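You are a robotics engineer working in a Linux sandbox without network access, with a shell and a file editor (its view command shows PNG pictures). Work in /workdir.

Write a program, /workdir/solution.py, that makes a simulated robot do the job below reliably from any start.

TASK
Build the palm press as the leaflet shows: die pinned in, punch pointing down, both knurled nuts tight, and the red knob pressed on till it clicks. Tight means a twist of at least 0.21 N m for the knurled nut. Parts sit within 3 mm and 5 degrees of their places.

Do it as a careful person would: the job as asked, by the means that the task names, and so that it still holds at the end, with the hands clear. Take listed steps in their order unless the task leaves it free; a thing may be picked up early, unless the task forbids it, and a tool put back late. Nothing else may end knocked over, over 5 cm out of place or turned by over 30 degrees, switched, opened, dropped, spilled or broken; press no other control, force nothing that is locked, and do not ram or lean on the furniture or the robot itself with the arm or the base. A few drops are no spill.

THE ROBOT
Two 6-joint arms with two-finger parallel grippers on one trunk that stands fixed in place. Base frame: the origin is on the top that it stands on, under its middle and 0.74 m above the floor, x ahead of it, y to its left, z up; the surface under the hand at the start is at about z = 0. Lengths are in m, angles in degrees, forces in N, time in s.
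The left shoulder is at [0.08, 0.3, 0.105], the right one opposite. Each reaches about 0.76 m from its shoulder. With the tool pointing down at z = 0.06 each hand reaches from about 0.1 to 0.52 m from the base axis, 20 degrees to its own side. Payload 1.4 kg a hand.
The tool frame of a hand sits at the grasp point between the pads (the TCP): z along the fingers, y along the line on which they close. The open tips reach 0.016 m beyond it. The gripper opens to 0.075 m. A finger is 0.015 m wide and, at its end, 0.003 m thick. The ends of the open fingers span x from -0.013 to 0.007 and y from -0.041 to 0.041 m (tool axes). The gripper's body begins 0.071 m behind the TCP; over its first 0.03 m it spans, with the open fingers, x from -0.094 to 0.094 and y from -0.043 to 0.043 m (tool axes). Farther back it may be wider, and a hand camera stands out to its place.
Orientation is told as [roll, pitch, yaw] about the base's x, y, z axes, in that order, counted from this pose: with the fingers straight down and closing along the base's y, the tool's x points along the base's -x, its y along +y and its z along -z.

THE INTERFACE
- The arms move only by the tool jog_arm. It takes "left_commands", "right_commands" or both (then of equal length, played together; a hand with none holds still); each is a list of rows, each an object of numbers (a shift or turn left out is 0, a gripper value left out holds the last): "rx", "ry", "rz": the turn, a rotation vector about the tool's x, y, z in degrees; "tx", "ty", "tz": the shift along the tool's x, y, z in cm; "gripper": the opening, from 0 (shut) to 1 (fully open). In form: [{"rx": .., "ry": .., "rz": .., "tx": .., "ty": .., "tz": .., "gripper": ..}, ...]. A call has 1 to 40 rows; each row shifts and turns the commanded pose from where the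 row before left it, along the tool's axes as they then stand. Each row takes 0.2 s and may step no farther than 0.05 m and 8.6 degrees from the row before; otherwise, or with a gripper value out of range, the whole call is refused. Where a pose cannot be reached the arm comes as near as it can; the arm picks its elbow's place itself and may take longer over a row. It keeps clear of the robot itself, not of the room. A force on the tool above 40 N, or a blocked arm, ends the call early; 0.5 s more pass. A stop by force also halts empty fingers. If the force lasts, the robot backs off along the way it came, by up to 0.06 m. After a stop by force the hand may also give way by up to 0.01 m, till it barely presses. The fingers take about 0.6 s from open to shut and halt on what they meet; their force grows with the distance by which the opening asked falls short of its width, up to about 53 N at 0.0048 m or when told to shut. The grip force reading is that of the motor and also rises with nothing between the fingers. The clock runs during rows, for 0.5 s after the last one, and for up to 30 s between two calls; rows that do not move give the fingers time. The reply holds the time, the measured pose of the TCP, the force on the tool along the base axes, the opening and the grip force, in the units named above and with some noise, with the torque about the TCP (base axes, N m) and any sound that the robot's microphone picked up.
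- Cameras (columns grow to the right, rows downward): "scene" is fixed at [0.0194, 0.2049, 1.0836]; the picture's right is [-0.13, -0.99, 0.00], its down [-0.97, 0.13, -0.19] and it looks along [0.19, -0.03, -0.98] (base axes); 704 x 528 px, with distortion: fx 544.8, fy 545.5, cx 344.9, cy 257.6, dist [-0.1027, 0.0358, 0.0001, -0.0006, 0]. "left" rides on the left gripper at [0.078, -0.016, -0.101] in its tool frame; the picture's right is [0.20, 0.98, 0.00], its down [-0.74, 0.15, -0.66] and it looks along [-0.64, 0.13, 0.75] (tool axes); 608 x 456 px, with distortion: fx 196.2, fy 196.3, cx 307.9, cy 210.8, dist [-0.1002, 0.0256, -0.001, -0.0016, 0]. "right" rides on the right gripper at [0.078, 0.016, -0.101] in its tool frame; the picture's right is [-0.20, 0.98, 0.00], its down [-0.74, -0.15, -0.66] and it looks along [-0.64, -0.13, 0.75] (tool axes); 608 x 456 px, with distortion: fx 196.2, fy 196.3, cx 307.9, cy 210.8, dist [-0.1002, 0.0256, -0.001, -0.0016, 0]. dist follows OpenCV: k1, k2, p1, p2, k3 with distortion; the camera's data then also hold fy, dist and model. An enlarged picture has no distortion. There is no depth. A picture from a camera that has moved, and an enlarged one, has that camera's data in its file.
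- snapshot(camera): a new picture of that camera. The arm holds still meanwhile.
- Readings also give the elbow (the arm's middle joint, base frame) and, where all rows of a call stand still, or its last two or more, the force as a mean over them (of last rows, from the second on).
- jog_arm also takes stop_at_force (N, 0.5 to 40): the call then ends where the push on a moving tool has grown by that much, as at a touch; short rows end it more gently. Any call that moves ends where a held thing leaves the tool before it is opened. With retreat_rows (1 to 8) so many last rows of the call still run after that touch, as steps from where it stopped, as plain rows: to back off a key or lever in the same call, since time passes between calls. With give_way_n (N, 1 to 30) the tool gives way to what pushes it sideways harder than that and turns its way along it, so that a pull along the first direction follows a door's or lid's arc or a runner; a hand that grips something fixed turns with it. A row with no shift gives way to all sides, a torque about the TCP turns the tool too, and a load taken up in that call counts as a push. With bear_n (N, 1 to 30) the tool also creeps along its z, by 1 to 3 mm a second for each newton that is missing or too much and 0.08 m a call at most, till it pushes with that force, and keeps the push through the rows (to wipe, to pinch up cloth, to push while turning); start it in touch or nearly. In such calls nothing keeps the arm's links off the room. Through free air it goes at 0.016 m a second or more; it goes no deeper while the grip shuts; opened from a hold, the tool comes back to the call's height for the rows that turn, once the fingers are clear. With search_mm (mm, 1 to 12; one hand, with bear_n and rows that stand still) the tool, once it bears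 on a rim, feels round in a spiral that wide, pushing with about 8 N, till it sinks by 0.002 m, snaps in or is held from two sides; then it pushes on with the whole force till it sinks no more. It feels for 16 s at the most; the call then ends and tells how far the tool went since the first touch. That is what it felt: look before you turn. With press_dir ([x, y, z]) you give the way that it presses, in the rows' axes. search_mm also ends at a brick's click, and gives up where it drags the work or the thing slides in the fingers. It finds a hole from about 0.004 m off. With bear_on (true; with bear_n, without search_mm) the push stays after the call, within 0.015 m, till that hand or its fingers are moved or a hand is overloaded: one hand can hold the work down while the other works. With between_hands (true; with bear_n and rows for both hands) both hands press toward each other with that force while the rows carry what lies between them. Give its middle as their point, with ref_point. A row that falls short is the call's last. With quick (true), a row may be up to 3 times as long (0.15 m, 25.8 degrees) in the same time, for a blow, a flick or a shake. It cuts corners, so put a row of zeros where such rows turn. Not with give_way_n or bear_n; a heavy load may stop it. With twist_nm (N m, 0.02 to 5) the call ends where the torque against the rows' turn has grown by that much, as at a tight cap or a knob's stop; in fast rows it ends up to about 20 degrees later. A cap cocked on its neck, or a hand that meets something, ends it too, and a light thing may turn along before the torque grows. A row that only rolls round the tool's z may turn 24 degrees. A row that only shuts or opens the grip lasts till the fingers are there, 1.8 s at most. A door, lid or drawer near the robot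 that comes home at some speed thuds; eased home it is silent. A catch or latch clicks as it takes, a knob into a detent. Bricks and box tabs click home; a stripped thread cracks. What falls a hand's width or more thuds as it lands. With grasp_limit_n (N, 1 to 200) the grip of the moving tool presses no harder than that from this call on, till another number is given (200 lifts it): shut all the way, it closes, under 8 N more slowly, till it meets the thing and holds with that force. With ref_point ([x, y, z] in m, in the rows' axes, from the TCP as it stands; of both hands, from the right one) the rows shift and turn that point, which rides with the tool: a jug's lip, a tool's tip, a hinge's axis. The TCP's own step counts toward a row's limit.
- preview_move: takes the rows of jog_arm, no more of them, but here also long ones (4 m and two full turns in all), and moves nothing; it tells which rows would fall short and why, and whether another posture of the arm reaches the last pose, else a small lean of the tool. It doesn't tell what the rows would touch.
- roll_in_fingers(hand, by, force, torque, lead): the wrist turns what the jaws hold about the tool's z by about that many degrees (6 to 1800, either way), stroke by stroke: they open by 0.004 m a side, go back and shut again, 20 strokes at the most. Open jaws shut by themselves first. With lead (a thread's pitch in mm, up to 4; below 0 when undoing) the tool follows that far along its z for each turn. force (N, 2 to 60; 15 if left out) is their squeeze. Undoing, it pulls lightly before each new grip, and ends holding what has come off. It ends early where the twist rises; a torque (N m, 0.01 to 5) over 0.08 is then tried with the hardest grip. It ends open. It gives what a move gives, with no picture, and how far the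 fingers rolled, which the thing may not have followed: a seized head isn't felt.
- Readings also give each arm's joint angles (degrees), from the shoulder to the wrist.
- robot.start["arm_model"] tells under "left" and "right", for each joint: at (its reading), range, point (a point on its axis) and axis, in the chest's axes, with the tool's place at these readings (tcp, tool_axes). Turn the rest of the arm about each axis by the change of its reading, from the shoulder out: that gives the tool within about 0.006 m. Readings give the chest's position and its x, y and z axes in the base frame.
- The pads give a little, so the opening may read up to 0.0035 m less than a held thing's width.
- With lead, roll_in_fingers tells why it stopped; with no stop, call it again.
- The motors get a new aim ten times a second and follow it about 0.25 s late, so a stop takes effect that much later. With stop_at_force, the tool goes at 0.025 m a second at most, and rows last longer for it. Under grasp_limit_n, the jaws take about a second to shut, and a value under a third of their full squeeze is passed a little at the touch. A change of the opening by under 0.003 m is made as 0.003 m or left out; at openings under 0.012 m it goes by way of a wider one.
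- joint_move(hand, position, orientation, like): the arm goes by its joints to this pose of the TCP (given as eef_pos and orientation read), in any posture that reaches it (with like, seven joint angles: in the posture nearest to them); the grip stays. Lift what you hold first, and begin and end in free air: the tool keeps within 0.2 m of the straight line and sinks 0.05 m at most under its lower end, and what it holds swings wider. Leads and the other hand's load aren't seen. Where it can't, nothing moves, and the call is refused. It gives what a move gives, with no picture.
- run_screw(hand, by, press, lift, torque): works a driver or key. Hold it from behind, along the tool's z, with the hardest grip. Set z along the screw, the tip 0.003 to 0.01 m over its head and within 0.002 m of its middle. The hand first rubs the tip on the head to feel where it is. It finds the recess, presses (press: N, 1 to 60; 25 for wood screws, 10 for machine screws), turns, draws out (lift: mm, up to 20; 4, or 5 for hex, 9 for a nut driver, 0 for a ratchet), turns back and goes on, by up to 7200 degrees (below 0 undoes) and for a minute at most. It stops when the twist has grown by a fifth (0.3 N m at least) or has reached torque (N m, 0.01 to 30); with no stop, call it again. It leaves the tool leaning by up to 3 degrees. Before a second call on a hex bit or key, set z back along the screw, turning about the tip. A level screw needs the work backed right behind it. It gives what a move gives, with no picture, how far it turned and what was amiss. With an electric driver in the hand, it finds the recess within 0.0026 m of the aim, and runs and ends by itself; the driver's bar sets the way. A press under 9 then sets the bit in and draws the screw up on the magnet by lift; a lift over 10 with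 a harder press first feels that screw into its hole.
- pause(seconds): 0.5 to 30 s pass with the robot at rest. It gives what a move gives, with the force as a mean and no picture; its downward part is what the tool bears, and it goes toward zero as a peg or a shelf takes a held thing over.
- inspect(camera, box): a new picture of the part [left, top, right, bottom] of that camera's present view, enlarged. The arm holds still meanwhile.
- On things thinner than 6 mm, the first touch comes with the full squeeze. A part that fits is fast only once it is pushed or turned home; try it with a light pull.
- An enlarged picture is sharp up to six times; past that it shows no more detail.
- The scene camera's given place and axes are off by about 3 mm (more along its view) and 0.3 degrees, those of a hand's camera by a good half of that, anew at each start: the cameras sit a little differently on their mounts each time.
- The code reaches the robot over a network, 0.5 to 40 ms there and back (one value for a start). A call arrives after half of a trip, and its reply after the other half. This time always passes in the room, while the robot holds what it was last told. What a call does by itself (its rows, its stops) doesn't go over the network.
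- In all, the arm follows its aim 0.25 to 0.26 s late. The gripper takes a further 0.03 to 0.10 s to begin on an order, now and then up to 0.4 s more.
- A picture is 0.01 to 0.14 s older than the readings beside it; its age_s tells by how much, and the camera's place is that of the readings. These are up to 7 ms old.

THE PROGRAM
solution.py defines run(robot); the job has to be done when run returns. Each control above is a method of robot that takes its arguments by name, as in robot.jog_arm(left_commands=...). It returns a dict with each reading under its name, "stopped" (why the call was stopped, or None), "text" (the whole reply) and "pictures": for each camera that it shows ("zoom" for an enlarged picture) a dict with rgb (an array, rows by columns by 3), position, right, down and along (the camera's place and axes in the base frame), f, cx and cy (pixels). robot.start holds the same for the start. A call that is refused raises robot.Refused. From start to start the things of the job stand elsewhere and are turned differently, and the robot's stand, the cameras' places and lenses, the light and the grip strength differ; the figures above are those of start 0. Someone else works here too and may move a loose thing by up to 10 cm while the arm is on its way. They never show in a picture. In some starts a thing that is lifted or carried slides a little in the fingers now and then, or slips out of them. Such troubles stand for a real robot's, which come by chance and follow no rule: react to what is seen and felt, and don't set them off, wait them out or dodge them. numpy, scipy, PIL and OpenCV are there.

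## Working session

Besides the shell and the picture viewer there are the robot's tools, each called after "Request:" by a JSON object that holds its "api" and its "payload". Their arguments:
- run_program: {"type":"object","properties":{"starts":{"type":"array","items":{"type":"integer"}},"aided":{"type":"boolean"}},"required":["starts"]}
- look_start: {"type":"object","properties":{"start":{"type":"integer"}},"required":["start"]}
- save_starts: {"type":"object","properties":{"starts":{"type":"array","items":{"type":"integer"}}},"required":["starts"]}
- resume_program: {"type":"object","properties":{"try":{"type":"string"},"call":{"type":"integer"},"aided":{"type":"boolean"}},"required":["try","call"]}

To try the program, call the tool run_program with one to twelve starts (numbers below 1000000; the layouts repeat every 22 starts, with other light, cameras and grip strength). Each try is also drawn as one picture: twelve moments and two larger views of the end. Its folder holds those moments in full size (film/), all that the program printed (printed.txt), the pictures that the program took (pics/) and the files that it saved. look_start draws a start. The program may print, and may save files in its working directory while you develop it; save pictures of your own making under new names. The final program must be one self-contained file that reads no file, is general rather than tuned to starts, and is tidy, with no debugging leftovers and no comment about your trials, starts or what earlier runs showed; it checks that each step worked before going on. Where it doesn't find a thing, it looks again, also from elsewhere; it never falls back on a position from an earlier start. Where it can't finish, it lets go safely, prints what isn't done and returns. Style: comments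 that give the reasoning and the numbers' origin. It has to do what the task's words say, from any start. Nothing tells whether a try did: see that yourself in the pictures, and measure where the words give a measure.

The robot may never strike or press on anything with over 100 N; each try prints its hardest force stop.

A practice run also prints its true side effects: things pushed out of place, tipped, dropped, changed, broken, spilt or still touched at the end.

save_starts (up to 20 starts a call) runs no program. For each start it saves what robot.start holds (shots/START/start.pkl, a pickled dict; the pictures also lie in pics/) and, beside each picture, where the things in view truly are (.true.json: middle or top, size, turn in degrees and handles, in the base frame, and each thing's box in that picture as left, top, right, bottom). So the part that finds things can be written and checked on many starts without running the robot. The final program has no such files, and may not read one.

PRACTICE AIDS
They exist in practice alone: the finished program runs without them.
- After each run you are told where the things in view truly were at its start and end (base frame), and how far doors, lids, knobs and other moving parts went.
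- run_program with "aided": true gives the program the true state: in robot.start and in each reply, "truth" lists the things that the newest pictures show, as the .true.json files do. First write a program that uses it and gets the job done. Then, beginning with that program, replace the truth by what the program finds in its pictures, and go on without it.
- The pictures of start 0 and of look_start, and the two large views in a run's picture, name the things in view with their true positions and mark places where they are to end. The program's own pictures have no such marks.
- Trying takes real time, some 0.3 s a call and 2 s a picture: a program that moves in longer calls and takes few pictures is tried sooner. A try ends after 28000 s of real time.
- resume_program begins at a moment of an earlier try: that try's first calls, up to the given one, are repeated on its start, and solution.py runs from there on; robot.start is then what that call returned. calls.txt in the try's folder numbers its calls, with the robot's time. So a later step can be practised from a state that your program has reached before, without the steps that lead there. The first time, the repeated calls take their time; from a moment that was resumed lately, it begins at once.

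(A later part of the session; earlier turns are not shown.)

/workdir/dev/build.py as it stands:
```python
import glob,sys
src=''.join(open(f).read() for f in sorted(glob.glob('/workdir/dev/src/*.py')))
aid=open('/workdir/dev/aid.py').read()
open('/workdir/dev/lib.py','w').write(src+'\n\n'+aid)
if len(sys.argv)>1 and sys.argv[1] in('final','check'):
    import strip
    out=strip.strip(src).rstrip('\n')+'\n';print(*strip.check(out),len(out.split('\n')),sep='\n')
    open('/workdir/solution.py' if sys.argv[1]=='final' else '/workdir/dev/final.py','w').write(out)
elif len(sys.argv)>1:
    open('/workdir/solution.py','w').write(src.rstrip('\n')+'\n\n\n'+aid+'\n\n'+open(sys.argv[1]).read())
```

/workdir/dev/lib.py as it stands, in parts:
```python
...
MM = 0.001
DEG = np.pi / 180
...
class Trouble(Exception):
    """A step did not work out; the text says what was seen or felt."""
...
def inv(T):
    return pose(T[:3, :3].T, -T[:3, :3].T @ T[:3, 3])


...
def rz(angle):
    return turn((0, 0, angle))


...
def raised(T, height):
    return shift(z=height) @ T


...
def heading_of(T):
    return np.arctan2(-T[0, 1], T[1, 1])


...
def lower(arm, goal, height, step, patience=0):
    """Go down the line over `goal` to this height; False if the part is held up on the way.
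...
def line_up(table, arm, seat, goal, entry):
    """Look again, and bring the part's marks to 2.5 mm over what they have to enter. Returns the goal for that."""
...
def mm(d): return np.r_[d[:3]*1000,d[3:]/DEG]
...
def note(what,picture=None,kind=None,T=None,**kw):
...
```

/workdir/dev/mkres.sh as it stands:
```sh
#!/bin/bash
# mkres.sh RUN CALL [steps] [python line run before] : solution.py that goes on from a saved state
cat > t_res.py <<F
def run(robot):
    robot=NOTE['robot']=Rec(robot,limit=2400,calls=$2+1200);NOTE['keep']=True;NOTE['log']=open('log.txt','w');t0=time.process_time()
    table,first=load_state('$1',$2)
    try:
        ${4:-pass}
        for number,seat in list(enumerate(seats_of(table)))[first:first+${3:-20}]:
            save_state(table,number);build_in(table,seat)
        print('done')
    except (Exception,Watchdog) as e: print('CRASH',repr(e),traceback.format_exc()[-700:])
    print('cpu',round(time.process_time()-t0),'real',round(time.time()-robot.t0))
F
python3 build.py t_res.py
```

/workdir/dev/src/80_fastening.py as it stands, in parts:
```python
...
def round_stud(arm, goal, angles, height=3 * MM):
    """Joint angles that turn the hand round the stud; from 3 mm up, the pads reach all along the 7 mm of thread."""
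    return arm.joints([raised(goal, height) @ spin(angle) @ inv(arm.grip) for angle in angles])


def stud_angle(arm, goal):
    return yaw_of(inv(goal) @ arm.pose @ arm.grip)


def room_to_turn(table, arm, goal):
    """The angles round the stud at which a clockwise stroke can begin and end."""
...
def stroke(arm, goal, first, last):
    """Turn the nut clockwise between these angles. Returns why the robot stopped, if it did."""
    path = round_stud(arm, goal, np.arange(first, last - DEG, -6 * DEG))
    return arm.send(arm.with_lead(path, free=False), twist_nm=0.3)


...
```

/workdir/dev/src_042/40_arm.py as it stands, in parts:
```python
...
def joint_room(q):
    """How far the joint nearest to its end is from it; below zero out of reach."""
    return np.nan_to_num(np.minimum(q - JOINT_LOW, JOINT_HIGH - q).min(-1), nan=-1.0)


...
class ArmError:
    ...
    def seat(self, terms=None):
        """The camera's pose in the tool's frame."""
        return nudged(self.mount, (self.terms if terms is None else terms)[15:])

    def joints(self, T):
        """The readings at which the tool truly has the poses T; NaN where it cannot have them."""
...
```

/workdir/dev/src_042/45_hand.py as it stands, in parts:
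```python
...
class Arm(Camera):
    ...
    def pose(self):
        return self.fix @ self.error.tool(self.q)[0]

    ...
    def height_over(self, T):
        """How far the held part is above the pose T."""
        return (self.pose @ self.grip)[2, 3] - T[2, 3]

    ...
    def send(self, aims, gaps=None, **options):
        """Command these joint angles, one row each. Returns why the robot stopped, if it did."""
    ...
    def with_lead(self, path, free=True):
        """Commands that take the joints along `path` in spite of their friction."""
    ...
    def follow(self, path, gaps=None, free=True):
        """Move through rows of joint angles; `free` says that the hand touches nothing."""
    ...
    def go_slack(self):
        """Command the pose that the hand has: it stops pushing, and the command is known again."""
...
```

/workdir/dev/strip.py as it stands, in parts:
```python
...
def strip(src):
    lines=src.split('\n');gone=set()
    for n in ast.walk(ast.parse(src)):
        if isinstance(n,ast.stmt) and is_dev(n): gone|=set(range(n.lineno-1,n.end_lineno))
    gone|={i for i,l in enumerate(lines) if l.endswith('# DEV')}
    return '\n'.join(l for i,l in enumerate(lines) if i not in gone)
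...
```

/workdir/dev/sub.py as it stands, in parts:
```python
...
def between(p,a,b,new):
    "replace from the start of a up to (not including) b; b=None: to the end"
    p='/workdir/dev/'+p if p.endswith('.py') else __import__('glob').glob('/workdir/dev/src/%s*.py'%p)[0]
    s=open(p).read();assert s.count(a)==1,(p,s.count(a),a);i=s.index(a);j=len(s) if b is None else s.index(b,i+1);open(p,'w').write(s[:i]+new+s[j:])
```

```bash
cd /workdir/dev; sed -n '/^def follow_base/,$p' src/70_handling.py | tail -n +22; grep -n "def joint_room" -A8 src/40_arm.py;  grep -n "def comfort" -A14 src/*.py; grep -n "class Seat" -A32 src/70_handling.py
```

```text
def beside(table, arm, tool):
    """A pose near `tool` from which the held part does not cover the studs."""
    def studs_in_view(T):
        view = arm.view(T)
        view.hiders = [(arm.held.kind.solids, T @ arm.grip)]
        return with_press(table, arm, view).shows(np.vstack(stud_points(table))).mean()

    options = [tool @ shift(y=y * MM) for y in (0, 25, -25, 35, -35)]
    options = [T for T in options if joint_room(arm.joints(T))[0] > DEG and table.clearance(
        arm, arm.joints(T), arm.width, table.standing(), arm.load)[0] > 6 * MM] or [tool]
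    return max(options, key=lambda T: studs_in_view(T) - 8 * norm(T[:3, 3] - tool[:3, 3]))


def hover(table, arm, seat, goal):
    """Carry the part over its seat, steered by pictures of it and of the press."""
    waiting = beside(table, arm, raised(goal, seat.hover) @ inv(arm.grip))
    table.travel(arm, arm.error.joints(waiting)[0])
    arm.settle(waiting, 2.5 * MM)
    measure_held(table, arm)
    sight_press(table, arm, 2)
    above = raised(goal, seat.hover) @ inv(arm.grip)
    arm.line(above, 6 * MM)
    arm.settle(above, 1 * MM if seat.hover > seat.entries[0] + 20 * MM else 2.5 * MM)


def over_hole(table, arm, kind, hole, goal):
    """The goal, moved to where this hole of a built-in part is seen: that part has play in its place."""
    host, hole = next(thing for thing in table.things if thing.built and thing.kind is kind), np.array(hole) * MM
    around = apply(host.T, hole) + 22 * MM * np.vstack([np.eye(3)[:2], -np.eye(3)[:2]])
    picture = among_things(table, arm, arm.look(around), host)
    T, agreement, _ = fit(kind.solids, host.T, [picture], spread(1.2, 0.4, 0.2, 1.2), (14, 10, 7, 5, 3, 3, 2),
                          kind.middle)
    off = (apply(T, hole) - goal[:3, 3])[:2]
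    note("hole", picture, kind, T, ag=agreement, off=off, moved=between(host.T, T))
    return shift(*off) @ goal if agreement > 0.4 and norm(off) < 3.5 * MM else goal


def line_up(table, arm, seat, goal, entry):
    """Look again, and bring the part's marks to 2.5 mm over what they have to enter. Returns the goal for that."""
    measure_held(table, arm)
    sight_press(table, arm, 0.6)
    if seat.through and entry == seat.entries[0]:
        goal = over_hole(table, arm, *seat.through, goal)
    above = raised(goal, entry + 2.5 * MM) @ inv(arm.grip)
    arm.line(above, 4 * MM)
    arm.settle(above, 0.5 * MM, apply(arm.grip, seat.marks))
    note("start", off=between(above, arm.pose))
    return goal


def centre_on_stud(arm, above):
    """Touch the stud inside the held ring from four sides; the middle tells how the ring truly sits."""
    for axis in rz(heading_of(arm.pose)).T[:2]:
        touches = []
        for sense in (1, -1):
            # The play is 2.5 mm each way, the ring may be as far off, and friction takes 2 mm.
            arm.line(pose(at=sense * 7 * MM * axis) @ above @ inv(arm.grip), 3 * MM, free=False)
            touches.append((apply(arm.pose @ arm.grip, (0, 0, 8 * MM)) - above[:3, 3]) @ axis)
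        note("touch", a=touches[0], b=touches[1])
        arm.grip = inv(arm.pose) @ pose(at=-np.mean(touches) * axis) @ arm.pose @ arm.grip
    arm.line(above @ inv(arm.grip), 3 * MM)
    arm.settle(above @ inv(arm.grip), 0.5 * MM, apply(arm.grip, [(0, 0, 0)]))


def enter(table, arm, seat, goal, entry, depth):
    """Get the part past one thing that it has to slip over or into, down to `depth` over its seat."""
    def past():
        # The die is inside its fence well before it is down, where the fingertips may rest on the rails.
        return arm.height_over(goal) < max(entry - 4 * MM, depth + 1.5 * MM, 3.5 * MM)

    # A ring that has the stud inside it cannot be far off, so it is tried without another look.
    on_stud, aim = seat.slides and entry < seat.entries[0], goal
    for attempt, aside in enumerate((0, 3.5, -7, 10.5, -14)):
        if not on_stud:
            if seat.kind is SPRING:
                # It is not measured in the fingers, so try to either side along the pads.
                arm.grip = shift(aside * MM) @ arm.grip
            aim = line_up(table, arm, seat, goal, entry)
        elif attempt:
            centre_on_stud(arm, raised(goal, arm.height_over(goal)))
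        if lower(arm, aim, depth, 4 * MM, 2) or past():
            return
        rim = max(arm.height_over(goal), entry)
        # The robot's own search is a last resort where it misleads: it takes a spring's giving way
        # for the hole, and it tips the pin and the rod in the fingers while nothing guides them.
        # The crosshead it would only cock on one of the studs.
        misleads = seat.kind is SPRING or seat.through and entry == seat.entries[0]
        if seat.kind is not CROSSHEAD and (attempt > 1 or not misleads):
            arm.feel_for_hole()
            note("felt", off=between(goal, arm.pose @ arm.grip), text=arm.reply["stopped"])
            if norm(between(goal, arm.pose @ arm.grip)[:2]) > 10 * MM:
                raise Trouble(f"the {seat.kind.name} has slid off")
            if past():
                return
        arm.line(raised(goal, rim + 3.5 * MM) @ inv(arm.grip), 4 * MM, free=False)
    raise Trouble(f"the {seat.kind.name} does not go in")


def insert(table, arm, seat, goal, release):
    """Lower the part over or into each thing that it meets, down to `release` over its seat."""
    def go_down(height, short):
        if not lower(arm, goal, height, 15 * MM) and arm.height_over(goal) > height + short:
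            raise Trouble(f"the {seat.kind.name} is held up {arm.height_over(goal) / MM:.0f} mm over its place")

    for entry in seat.entries[seat.entries >= release]:
        go_down(entry + 4 * MM, 8 * MM)
        enter(table, arm, seat, goal, entry, max(release, entry - 6 * MM))
    # A ring that is on its post finds the rest of the way by itself.
    go_down(release, 50 * MM if seat.slides else 5 * MM)
    note("down", by=arm.height_over(goal))


def seen_at(table, arm, thing, T, higher):
    """Look for a part at pose T in the press, or up to so much higher. Returns its pose, or None."""
    kind = thing.kind

    def shown(tool):
        view = among_things(table, arm, arm.view(tool), thing)
        return view.shows(apply(T, kind.skin)).mean()

    def best_fit(starts):
        picture = arm.look(np.vstack([apply(start, kind.corners) for start in starts]), 10)
        among_things(table, arm, picture, thing)
        seen, agreement = max((fit(kind.solids, start, [picture], spread(1, 2.5, 1.5, 1.5), (14, 10, 7, 5, 3, 3, 2),
                                   kind.middle)[:2] for start in starts), key=lambda result: result[1])
        note("after", picture, kind, seen, ag=agreement, off=between(T, seen), shown=shown(arm.pose))
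        return seen, agreement

    others = sorted(views_of_base(table, arm), key=lambda q: -shown(arm.error.tool(q)[0]))[:2]
    elsewhere = [*(raised(T, height) for height in np.arange(0, higher, 5 * MM)),
                 *(pose(at=rz(angle) @ [4 * MM, 0, 0]) @ raised(T, height)
                   for angle in np.arange(4) * np.pi / 2 for height in (0, 5 * MM))]
    found = [(None, 0.35)]
    for q in [None] * int(shown(arm.pose) > 0.4) + others:
        if q is not None:
            table.travel(arm, q, FULL_GAP)
        sight_press(table, arm, 2)
        seen, agreement = best_fit([T])
        if agreement > 0.35 and norm(apply(seen, kind.middle) - apply(T, kind.middle)) < 2.7 * MM:
            return seen
        found.append(best_fit(elsewhere))
    return max(found, key=lambda result: result[1])[0]
62:def joint_room(q):
63-    """How far the joint nearest to its end is from it; below zero out of reach."""
64-    return np.nan_to_num(np.minimum(q - JOINT_LOW, JOINT_HIGH - q).min(-1), nan=-1.0)
65-
66-
67-def read_pose(reply, side):
68-    rot = Rotation.from_euler("xyz", reply[side + "_orientation"], degrees=True).as_matrix()
69-    return pose(rot @ FINGERS_DOWN, reply[side + "_eef_pos"])
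70-
src/70_handling.py:98:def comfort(q):
src/70_handling.py-99-    """0 to 1: room to the joints' ends, and distance from the wrist's singular sideways posture."""
src/70_handling.py-100-    room = np.minimum(joint_room(q), 75 * DEG - np.abs(np.nan_to_num(q[..., 4]) - np.pi / 2)).min(-1)
src/70_handling.py-101-    return ramp(room, 1.5 * DEG, 8.5 * DEG)
src/70_handling.py-102-
src/70_handling.py-103-
src/70_handling.py-104-def joints_above(arm, tools, heights):
src/70_handling.py-105-    """Joint angles for each tool pose raised by each of the heights."""
src/70_handling.py-106-    raised_tools = np.repeat(np.array(tools)[:, None], len(heights), axis=1)
src/70_handling.py-107-    raised_tools[..., 2, 3] += heights
src/70_handling.py-108-    return arm.error.joints(raised_tools).reshape(len(tools), len(heights), 6)
src/70_handling.py-109-
src/70_handling.py-110-
src/70_handling.py-111-def pick_merit(table, arm, thing, T, grip, q):
src/70_handling.py-112-    """0 to 1 for a pick with joint angles q (from the grip up); 0 where the hand has no room."""
72:class Seat:
73-    """A part's place in the press: its pose T there (x, y, z on the base), and how it gets there.
74-
75-    entries: heights over T at which it meets something that it has to slip over or into, the
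76-    first one first; marks: the points of the part that meet it; slides: it may be let go on the
77-    way down, once the post comes near the palm; flat: 0 to 1, the merit left to a hand that leans
78-    over 50 degrees there, which is low for parts that are better stood up on the table first;
79-    through: the part whose hole it passes first, and that hole's middle.
80-    """
81-
82-    def __init__(self, table, kind, x, y, z, entries, marks=((0, 0, 0),), slides=False, hover=12, flat=0.1,
83-                 through=None):
84-        self.kind, self.base, self.at = kind, table.base, np.array([x, y, z]) * MM
85-        self.entries, self.marks, self.slides = np.array(entries) * MM, np.array(marks) * MM, slides
86-        self.hover, self.flat, self.through = self.entries[0] + hover * MM, flat, through
87-        self.relays = []    # where a part for it has been set down so far, to be taken another way
88-
89-    @property
90-    def T(self):
91-        return self.base.T @ pose(at=self.at)
92-
93-    def poses(self):
94-        turns = [spin(angle * DEG) for angle in range(0, 360, 15)] if self.kind.round else [np.eye(4)]
95-        return [self.T @ turned @ alike for turned in turns for alike in self.kind.alike]
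96-
97-
98-def comfort(q):
99-    """0 to 1: room to the joints' ends, and distance from the wrist's singular sideways posture."""
100-    room = np.minimum(joint_room(q), 75 * DEG - np.abs(np.nan_to_num(q[..., 4]) - np.pi / 2)).min(-1)
101-    return ramp(room, 1.5 * DEG, 8.5 * DEG)
102-
103-
104-def joints_above(arm, tools, heights):
```

```bash
cd /workdir/dev; python3 - <<'E'
from sub import *
between('80','def start_nut','def full_grip','''def comes_up(arm, goal):
    """Whether the held nut follows a light pull. On its thread it yields by about 1 mm."""
    height = arm.height_over(goal)
    # Asking for 8 mm is a pull of 7 N. Friction can keep a free hand 4 mm short, hence the second pull.
    for asked, least in ((8 * MM, 1.5 * MM), (5 * MM, 4 * MM)):
        path = arm.joints([raised(arm.pose, share * asked) for share in (0.4, 0.8, 1, 1, 1)])
        stopped = arm.send(arm.with_lead(path, free=False))
        note("pull", height=height, rose=arm.height_over(goal) - height, off=between(goal, arm.pose @ arm.grip), f=arm.reply[arm.side + "_contact_force"], why=stopped)
        if stopped or arm.height_over(goal) < height + least:
            return False
    return True


def start_nut(table, arm, seat, goal):
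    """Set the held nut on its stud and turn it, till its thread has caught.

    The stud's tip finds the bore from 1.3 mm off; a nut that lies beside that would fall once let go.
    """
    for aside in ((0, 0), (0, 0), (1.5, 0), (-1.5, 0), (0, 1.5), (0, -1.5)):
        aim = pose(at=rz(heading_of(goal @ inv(arm.grip))) @ [*aside, 0] * MM) @ goal
        line_up(table, arm, seat, aim, seat.entries[0])
        last = room_to_turn(table, arm, aim)[1]
        if last > -45 * DEG:
            raise Trouble("the hand has no room to turn the nut")
        lower(arm, aim, 0, 3 * MM, 2)
        note("on stud", by=arm.height_over(goal))
        stroke(arm, aim, 0, last)
        if not comes_up(arm, goal):
            return arm.go_slack()
        back = round_stud(arm, goal, np.linspace(stud_angle(arm, goal), 0, 20), seat.hover)
        arm.follow(back[joint_room(back) >= 0])
    raise Trouble("the nut's thread does not catch")


''')
E
sed -n '/^def comes_up/,/^def full_grip/p' src/80_fastening.py | tail -12
tail -c 120 src/35_colours.py | cat -A | tail -3; head -4 src/40_arm.py | cat -A; tail -3 src/40_arm.py | cat -A | cut -c1-60;  head -4 src/45_hand.py | cat -A
```

```text
            raise Trouble("the hand has no room to turn the nut")
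        lower(arm, aim, 0, 3 * MM, 2)
        note("on stud", by=arm.height_over(goal))
        stroke(arm, aim, 0, last)
        if not comes_up(arm, goal):
            return arm.go_slack()
        back = round_stud(arm, goal, np.linspace(stud_angle(arm, goal), 0, 20), seat.hover)
        arm.follow(back[joint_room(back) >= 0])
    raise Trouble("the nut's thread does not catch")


def full_grip(table, arm, goal):
f.picture.on_level(self.picture.project(middle) + move, middle[2])[0]$
        return merit, pose(at=found - middle) @ T$
$
# ---------------------------------------------------------------- the arms$
# Link lengths and joint ranges are those of robot.start["arm_model"], taken to the posture with$
# the upper arm upright and the fingers down. Its third joint is fixed and is left out here.$
$
        self.terms = least_squares(misfit, self.terms / self
$
$
$
# ---------------------------------------------------------------- the hand's shape (tool frame)$
# From the robot's description, with the wedge of the fingers measured in pictures of the hand.$
```

```bash
cd /workdir/dev; sed -i 's/last = room_to_turn(table, arm, aim)\[1\]/last = room_to_turn(table, arm, goal)[1]/' src/80_fastening.py
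python3 - <<'E'
import glob
fs=sorted(glob.glob('src/*.py'))
for i,f in enumerate(fs):
    s=open(f).read().strip('\n')+'\n'
    open(f,'w').write(('\n\n' if i else '')+s)
E
python3 build.py check; diff final.py final_042.txt | grep -c '^[<>]'; ./mkres.sh 043_start169 563 1 "provoke()"
```

```text
hides: unused eye
2752
178
```

Request:
{"api": "resume_program", "payload": {"try": "043_start169", "call": 563, "aided": true}}

```text
start 169: the program ran to its end; ended at 962 s after 133 calls; force stops 0; side effects: pp nut2 is still touched; picture: runs/047_start169/film.png
truly, at the start (base frame, m): brass die middle [0.254, 0.433, 0.01], turned -72.0 degrees; red die pin middle [0.338, -0.144, 0.018], turned -164.0 degrees; ram plate middle [0.449, 0.338, 0.019], turned 79.0 degrees; green crosshead middle [0.347, -0.289, 0.006], turned 137.0 degrees; brass collar middle [0.362, 0.409, 0.01], turned -69.0 degrees; yellow press spring middle [0.298, 0.23, 0.02], turned 86.0 degrees; white spacer middle [0.078, 0.062, 0.014], turned 22.0 degrees; brass collar middle [0.222, 0.263, 0.01], turned -173.0 degrees; yellow press spring middle [0.14, 0.437, 0.02], turned 65.0 degrees; white spacer middle [0.064, -0.125, 0.014], turned -125.0 degrees; red palm knob middle [0.531, -0.149, 0.015], turned -69.0 degrees; knurled nut middle [0.434, 0.159, 0.009], turned -89.0 degrees; knurled nut middle [0.308, -0.07, 0.009], turned 50.0 degrees; wooden rest middle [0.405, 0.29, 0.012], turned -90.0 degrees; press base middle [0.285, 0.08, 0.074], turned -90.0 degrees; yellow webbing roll middle [0.625, -0.37, 0.013], turned -90.0 degrees
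truly, at the end (base frame, m): brass die middle [0.281, 0.08, 0.034], turned -91.0 degrees; red die pin middle [0.259, 0.08, 0.031], turned -163.0 degrees; ram plate middle [0.297, 0.08, 0.087], turned -90.0 degrees; green crosshead middle [0.297, 0.08, 0.134], turned -90.0 degrees; push rod middle [0.236, -0.147, 0.049], turned -60.0 degrees; brass collar middle [0.297, 0.138, 0.034], turned -119.0 degrees; yellow press spring middle [0.296, 0.138, 0.064], turned 72.0 degrees; white spacer middle [0.297, 0.022, 0.112], turned 97.0 degrees; brass collar middle [0.297, 0.021, 0.034], turned 81.0 degrees; white spacer middle [0.297, 0.138, 0.112], turned -48.0 degrees; red palm knob middle [0.531, -0.149, 0.015], turned -69.0 degrees; knurled nut middle [0.434, 0.159, 0.009], turned -89.0 degrees; knurled nut middle [0.297, 0.138, 0.156], turned -93.0 degrees; press base middle [0.285, 0.08, 0.074], turned -90.0 degrees; wooden rest middle [0.404, 0.29, 0.012], turned -89.0 degrees; leaflet middle [0.603, 0.119, 0.133], turned -91.0 degrees
Trouble with the knurled nut: the knurled nut does not sit in the fingers as it was taken.
Trouble with the knurled nut: the knurled nut does not sit in the fingers as it was taken.
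CRASH Watchdog('enough') ion.py", line 2744, in build_in
    return place(table, arm, seat, goal, release)
  File "solution.py", line 2665, in place
    goal = screw_on(table, arm, seat, goal)
  File "solution.py", line 2526, in screw_on
    run_down(table, arm, goal)
    ~~~~~~~~^^^^^^^^^^^^^^^^^^
  File "solution.py", line 2483, in run_down
    note("stroke", total=total / DEG, tq=str(torque), why=stopped, off=between(goal, arm.pose @ arm.grip))
    ~~~~^^^^^^^^^^^^^^^^^^^^^^^^^^^^^^^^^^^^^^^^^^^^^^^^^^^^^^^^^^^^^^^^^^^^^^^^^^^^^^^^^^^^^^^^^^^^^^^^^^
  File "solution.py", line 2940, in note2
    if what=='stroke': raise Watchdog('enough')
                       ^^^^^^^^^^^^^^^^^^^^^^^^
<run_path>.Watchdog: enough

cpu 13 real 153
```

```bash
cd /workdir/runs/047_start169; grep -E " (pull|on stud|TROUBLE|held|stroke|=====|start) ?" log.txt | cut -c1-200; cd ../../dev; python3 build.py final; cp -r src src_048; cp ../solution.py final_048.txt
```

```text
563 =====plan knurled nut merit=782.32 at=[301.12 -66.18   8.88] lean=0 how=('left', 0, 10, -60, 10, -14, 0)
576 shut  gap=27.4mm force=43.30 aim=[ 0.02  0.3  -1.12  0.01  0.06  0.21] pulled=[-0.09 -0.21  0.39 -0.    0.   -0.1 ]
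577 held#3 knurled nut ag=0.67 moved=[-0.28  0.08  1.05 -0.11 -0.17  0.  ] grip=[ 0.33 -0.21  9.78]
580 held#4 knurled nut ag=0.68 moved=[-0.19 -0.05  0.13 -0.17  0.09  0.  ] grip=[ 0.48 -0.28  9.62]
584 held#7 knurled nut ag=0.66 moved=[-0.18 -0.01  0.14 -0.06  0.09  0.  ] grip=[ 0.61 -0.32  9.45]
596 start  off=[ 0.73  0.16 -1.44  0.12 -0.17  0.34]
605 on stud  by=7.5mm
607 pull  height=7.6mm rose=6.7mm off=[  -1.95    0.15   14.23    0.22   -0.84 -113.94] f=[-5.2, 2.8, -6.1] why=None
608 pull  height=7.6mm rose=11.3mm off=[  -1.66   -0.28   18.85    0.13   -0.99 -114.02] f=[-4.0, 2.0, -3.6] why=None
610 held#11 knurled nut ag=134.8mm moved=[ 0.24 -0.35  0.08 -0.43  0.23 -0.  ] grip=[0.27 6.98 9.44]
610 TROUBLE  why=the knurled nut does not sit in the fingers as it was taken
621 held#13 knurled nut ag=128.6mm moved=[-0.57 -0.14  0.58 -0.44  0.47 -0.  ] grip=[0.97 6.99 8.81]
621 TROUBLE  why=the knurled nut does not sit in the fingers as it was taken
641 =====plan knurled nut merit=782.56 at=[140.29  39.91  10.63] lean=0 how=('left', 0, 10, -79, 10, -14, 0)
651 shut  gap=27.4mm force=47.40 aim=[ 0.04 -0.65 -0.56 -0.15 -0.19 -0.16] pulled=[-0.42 -0.04  0.9  -0.04  0.19  0.07]
652 held#18 knurled nut ag=0.66 moved=[-0.14 -0.15  1.01 -0.19 -0.07  0.  ] grip=[ 0.94 -0.18 10.8 ]
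655 held#19 knurled nut ag=0.66 moved=[-0.22  0.03  0.12 -0.08  0.12 -0.  ] grip=[ 1.13 -0.19 10.64]
660 held#23 knurled nut ag=0.66 moved=[ 0.06 -0.02 -0.05 -0.04 -0.03  0.  ] grip=[ 1.08 -0.18 10.7 ]
669 start  off=[ 0.37  0.05 -0.57  0.15  0.08  0.01]
677 on stud  by=8.0mm
679 pull  height=7.9mm rose=5.3mm off=[   1.39   -2.63   13.12   -0.01   -1.34 -113.71] f=[-2.4, 1.1, -2.9] why=None
680 pull  height=7.9mm rose=11.5mm off=[   1.08   -2.35   19.32    0.02   -1.46 -113.79] f=[-3.7, 2.1, -4.0] why=None
682 held#27 knurled nut ag=0.64 moved=[-5.35  1.4  -1.33 -0.09 -0.29 -0.03] grip=[ 0.81 -0.13 11.02]
686 start  off=[-0.06  0.   -0.41 -0.02  0.13  0.27]
689 on stud  by=6.5mm
691 pull  height=6.1mm rose=0.6mm off=[  -1.92   -0.84    6.66   -1.05   -0.46 -113.29] f=[-3.2, 3.8, -10.6] why=None
696 stroke  total=184.95 tq=0.07 why=None off=[  -1.1    -0.89    2.69   -0.66    0.15 -112.95]
hides: unused eye
2752
```

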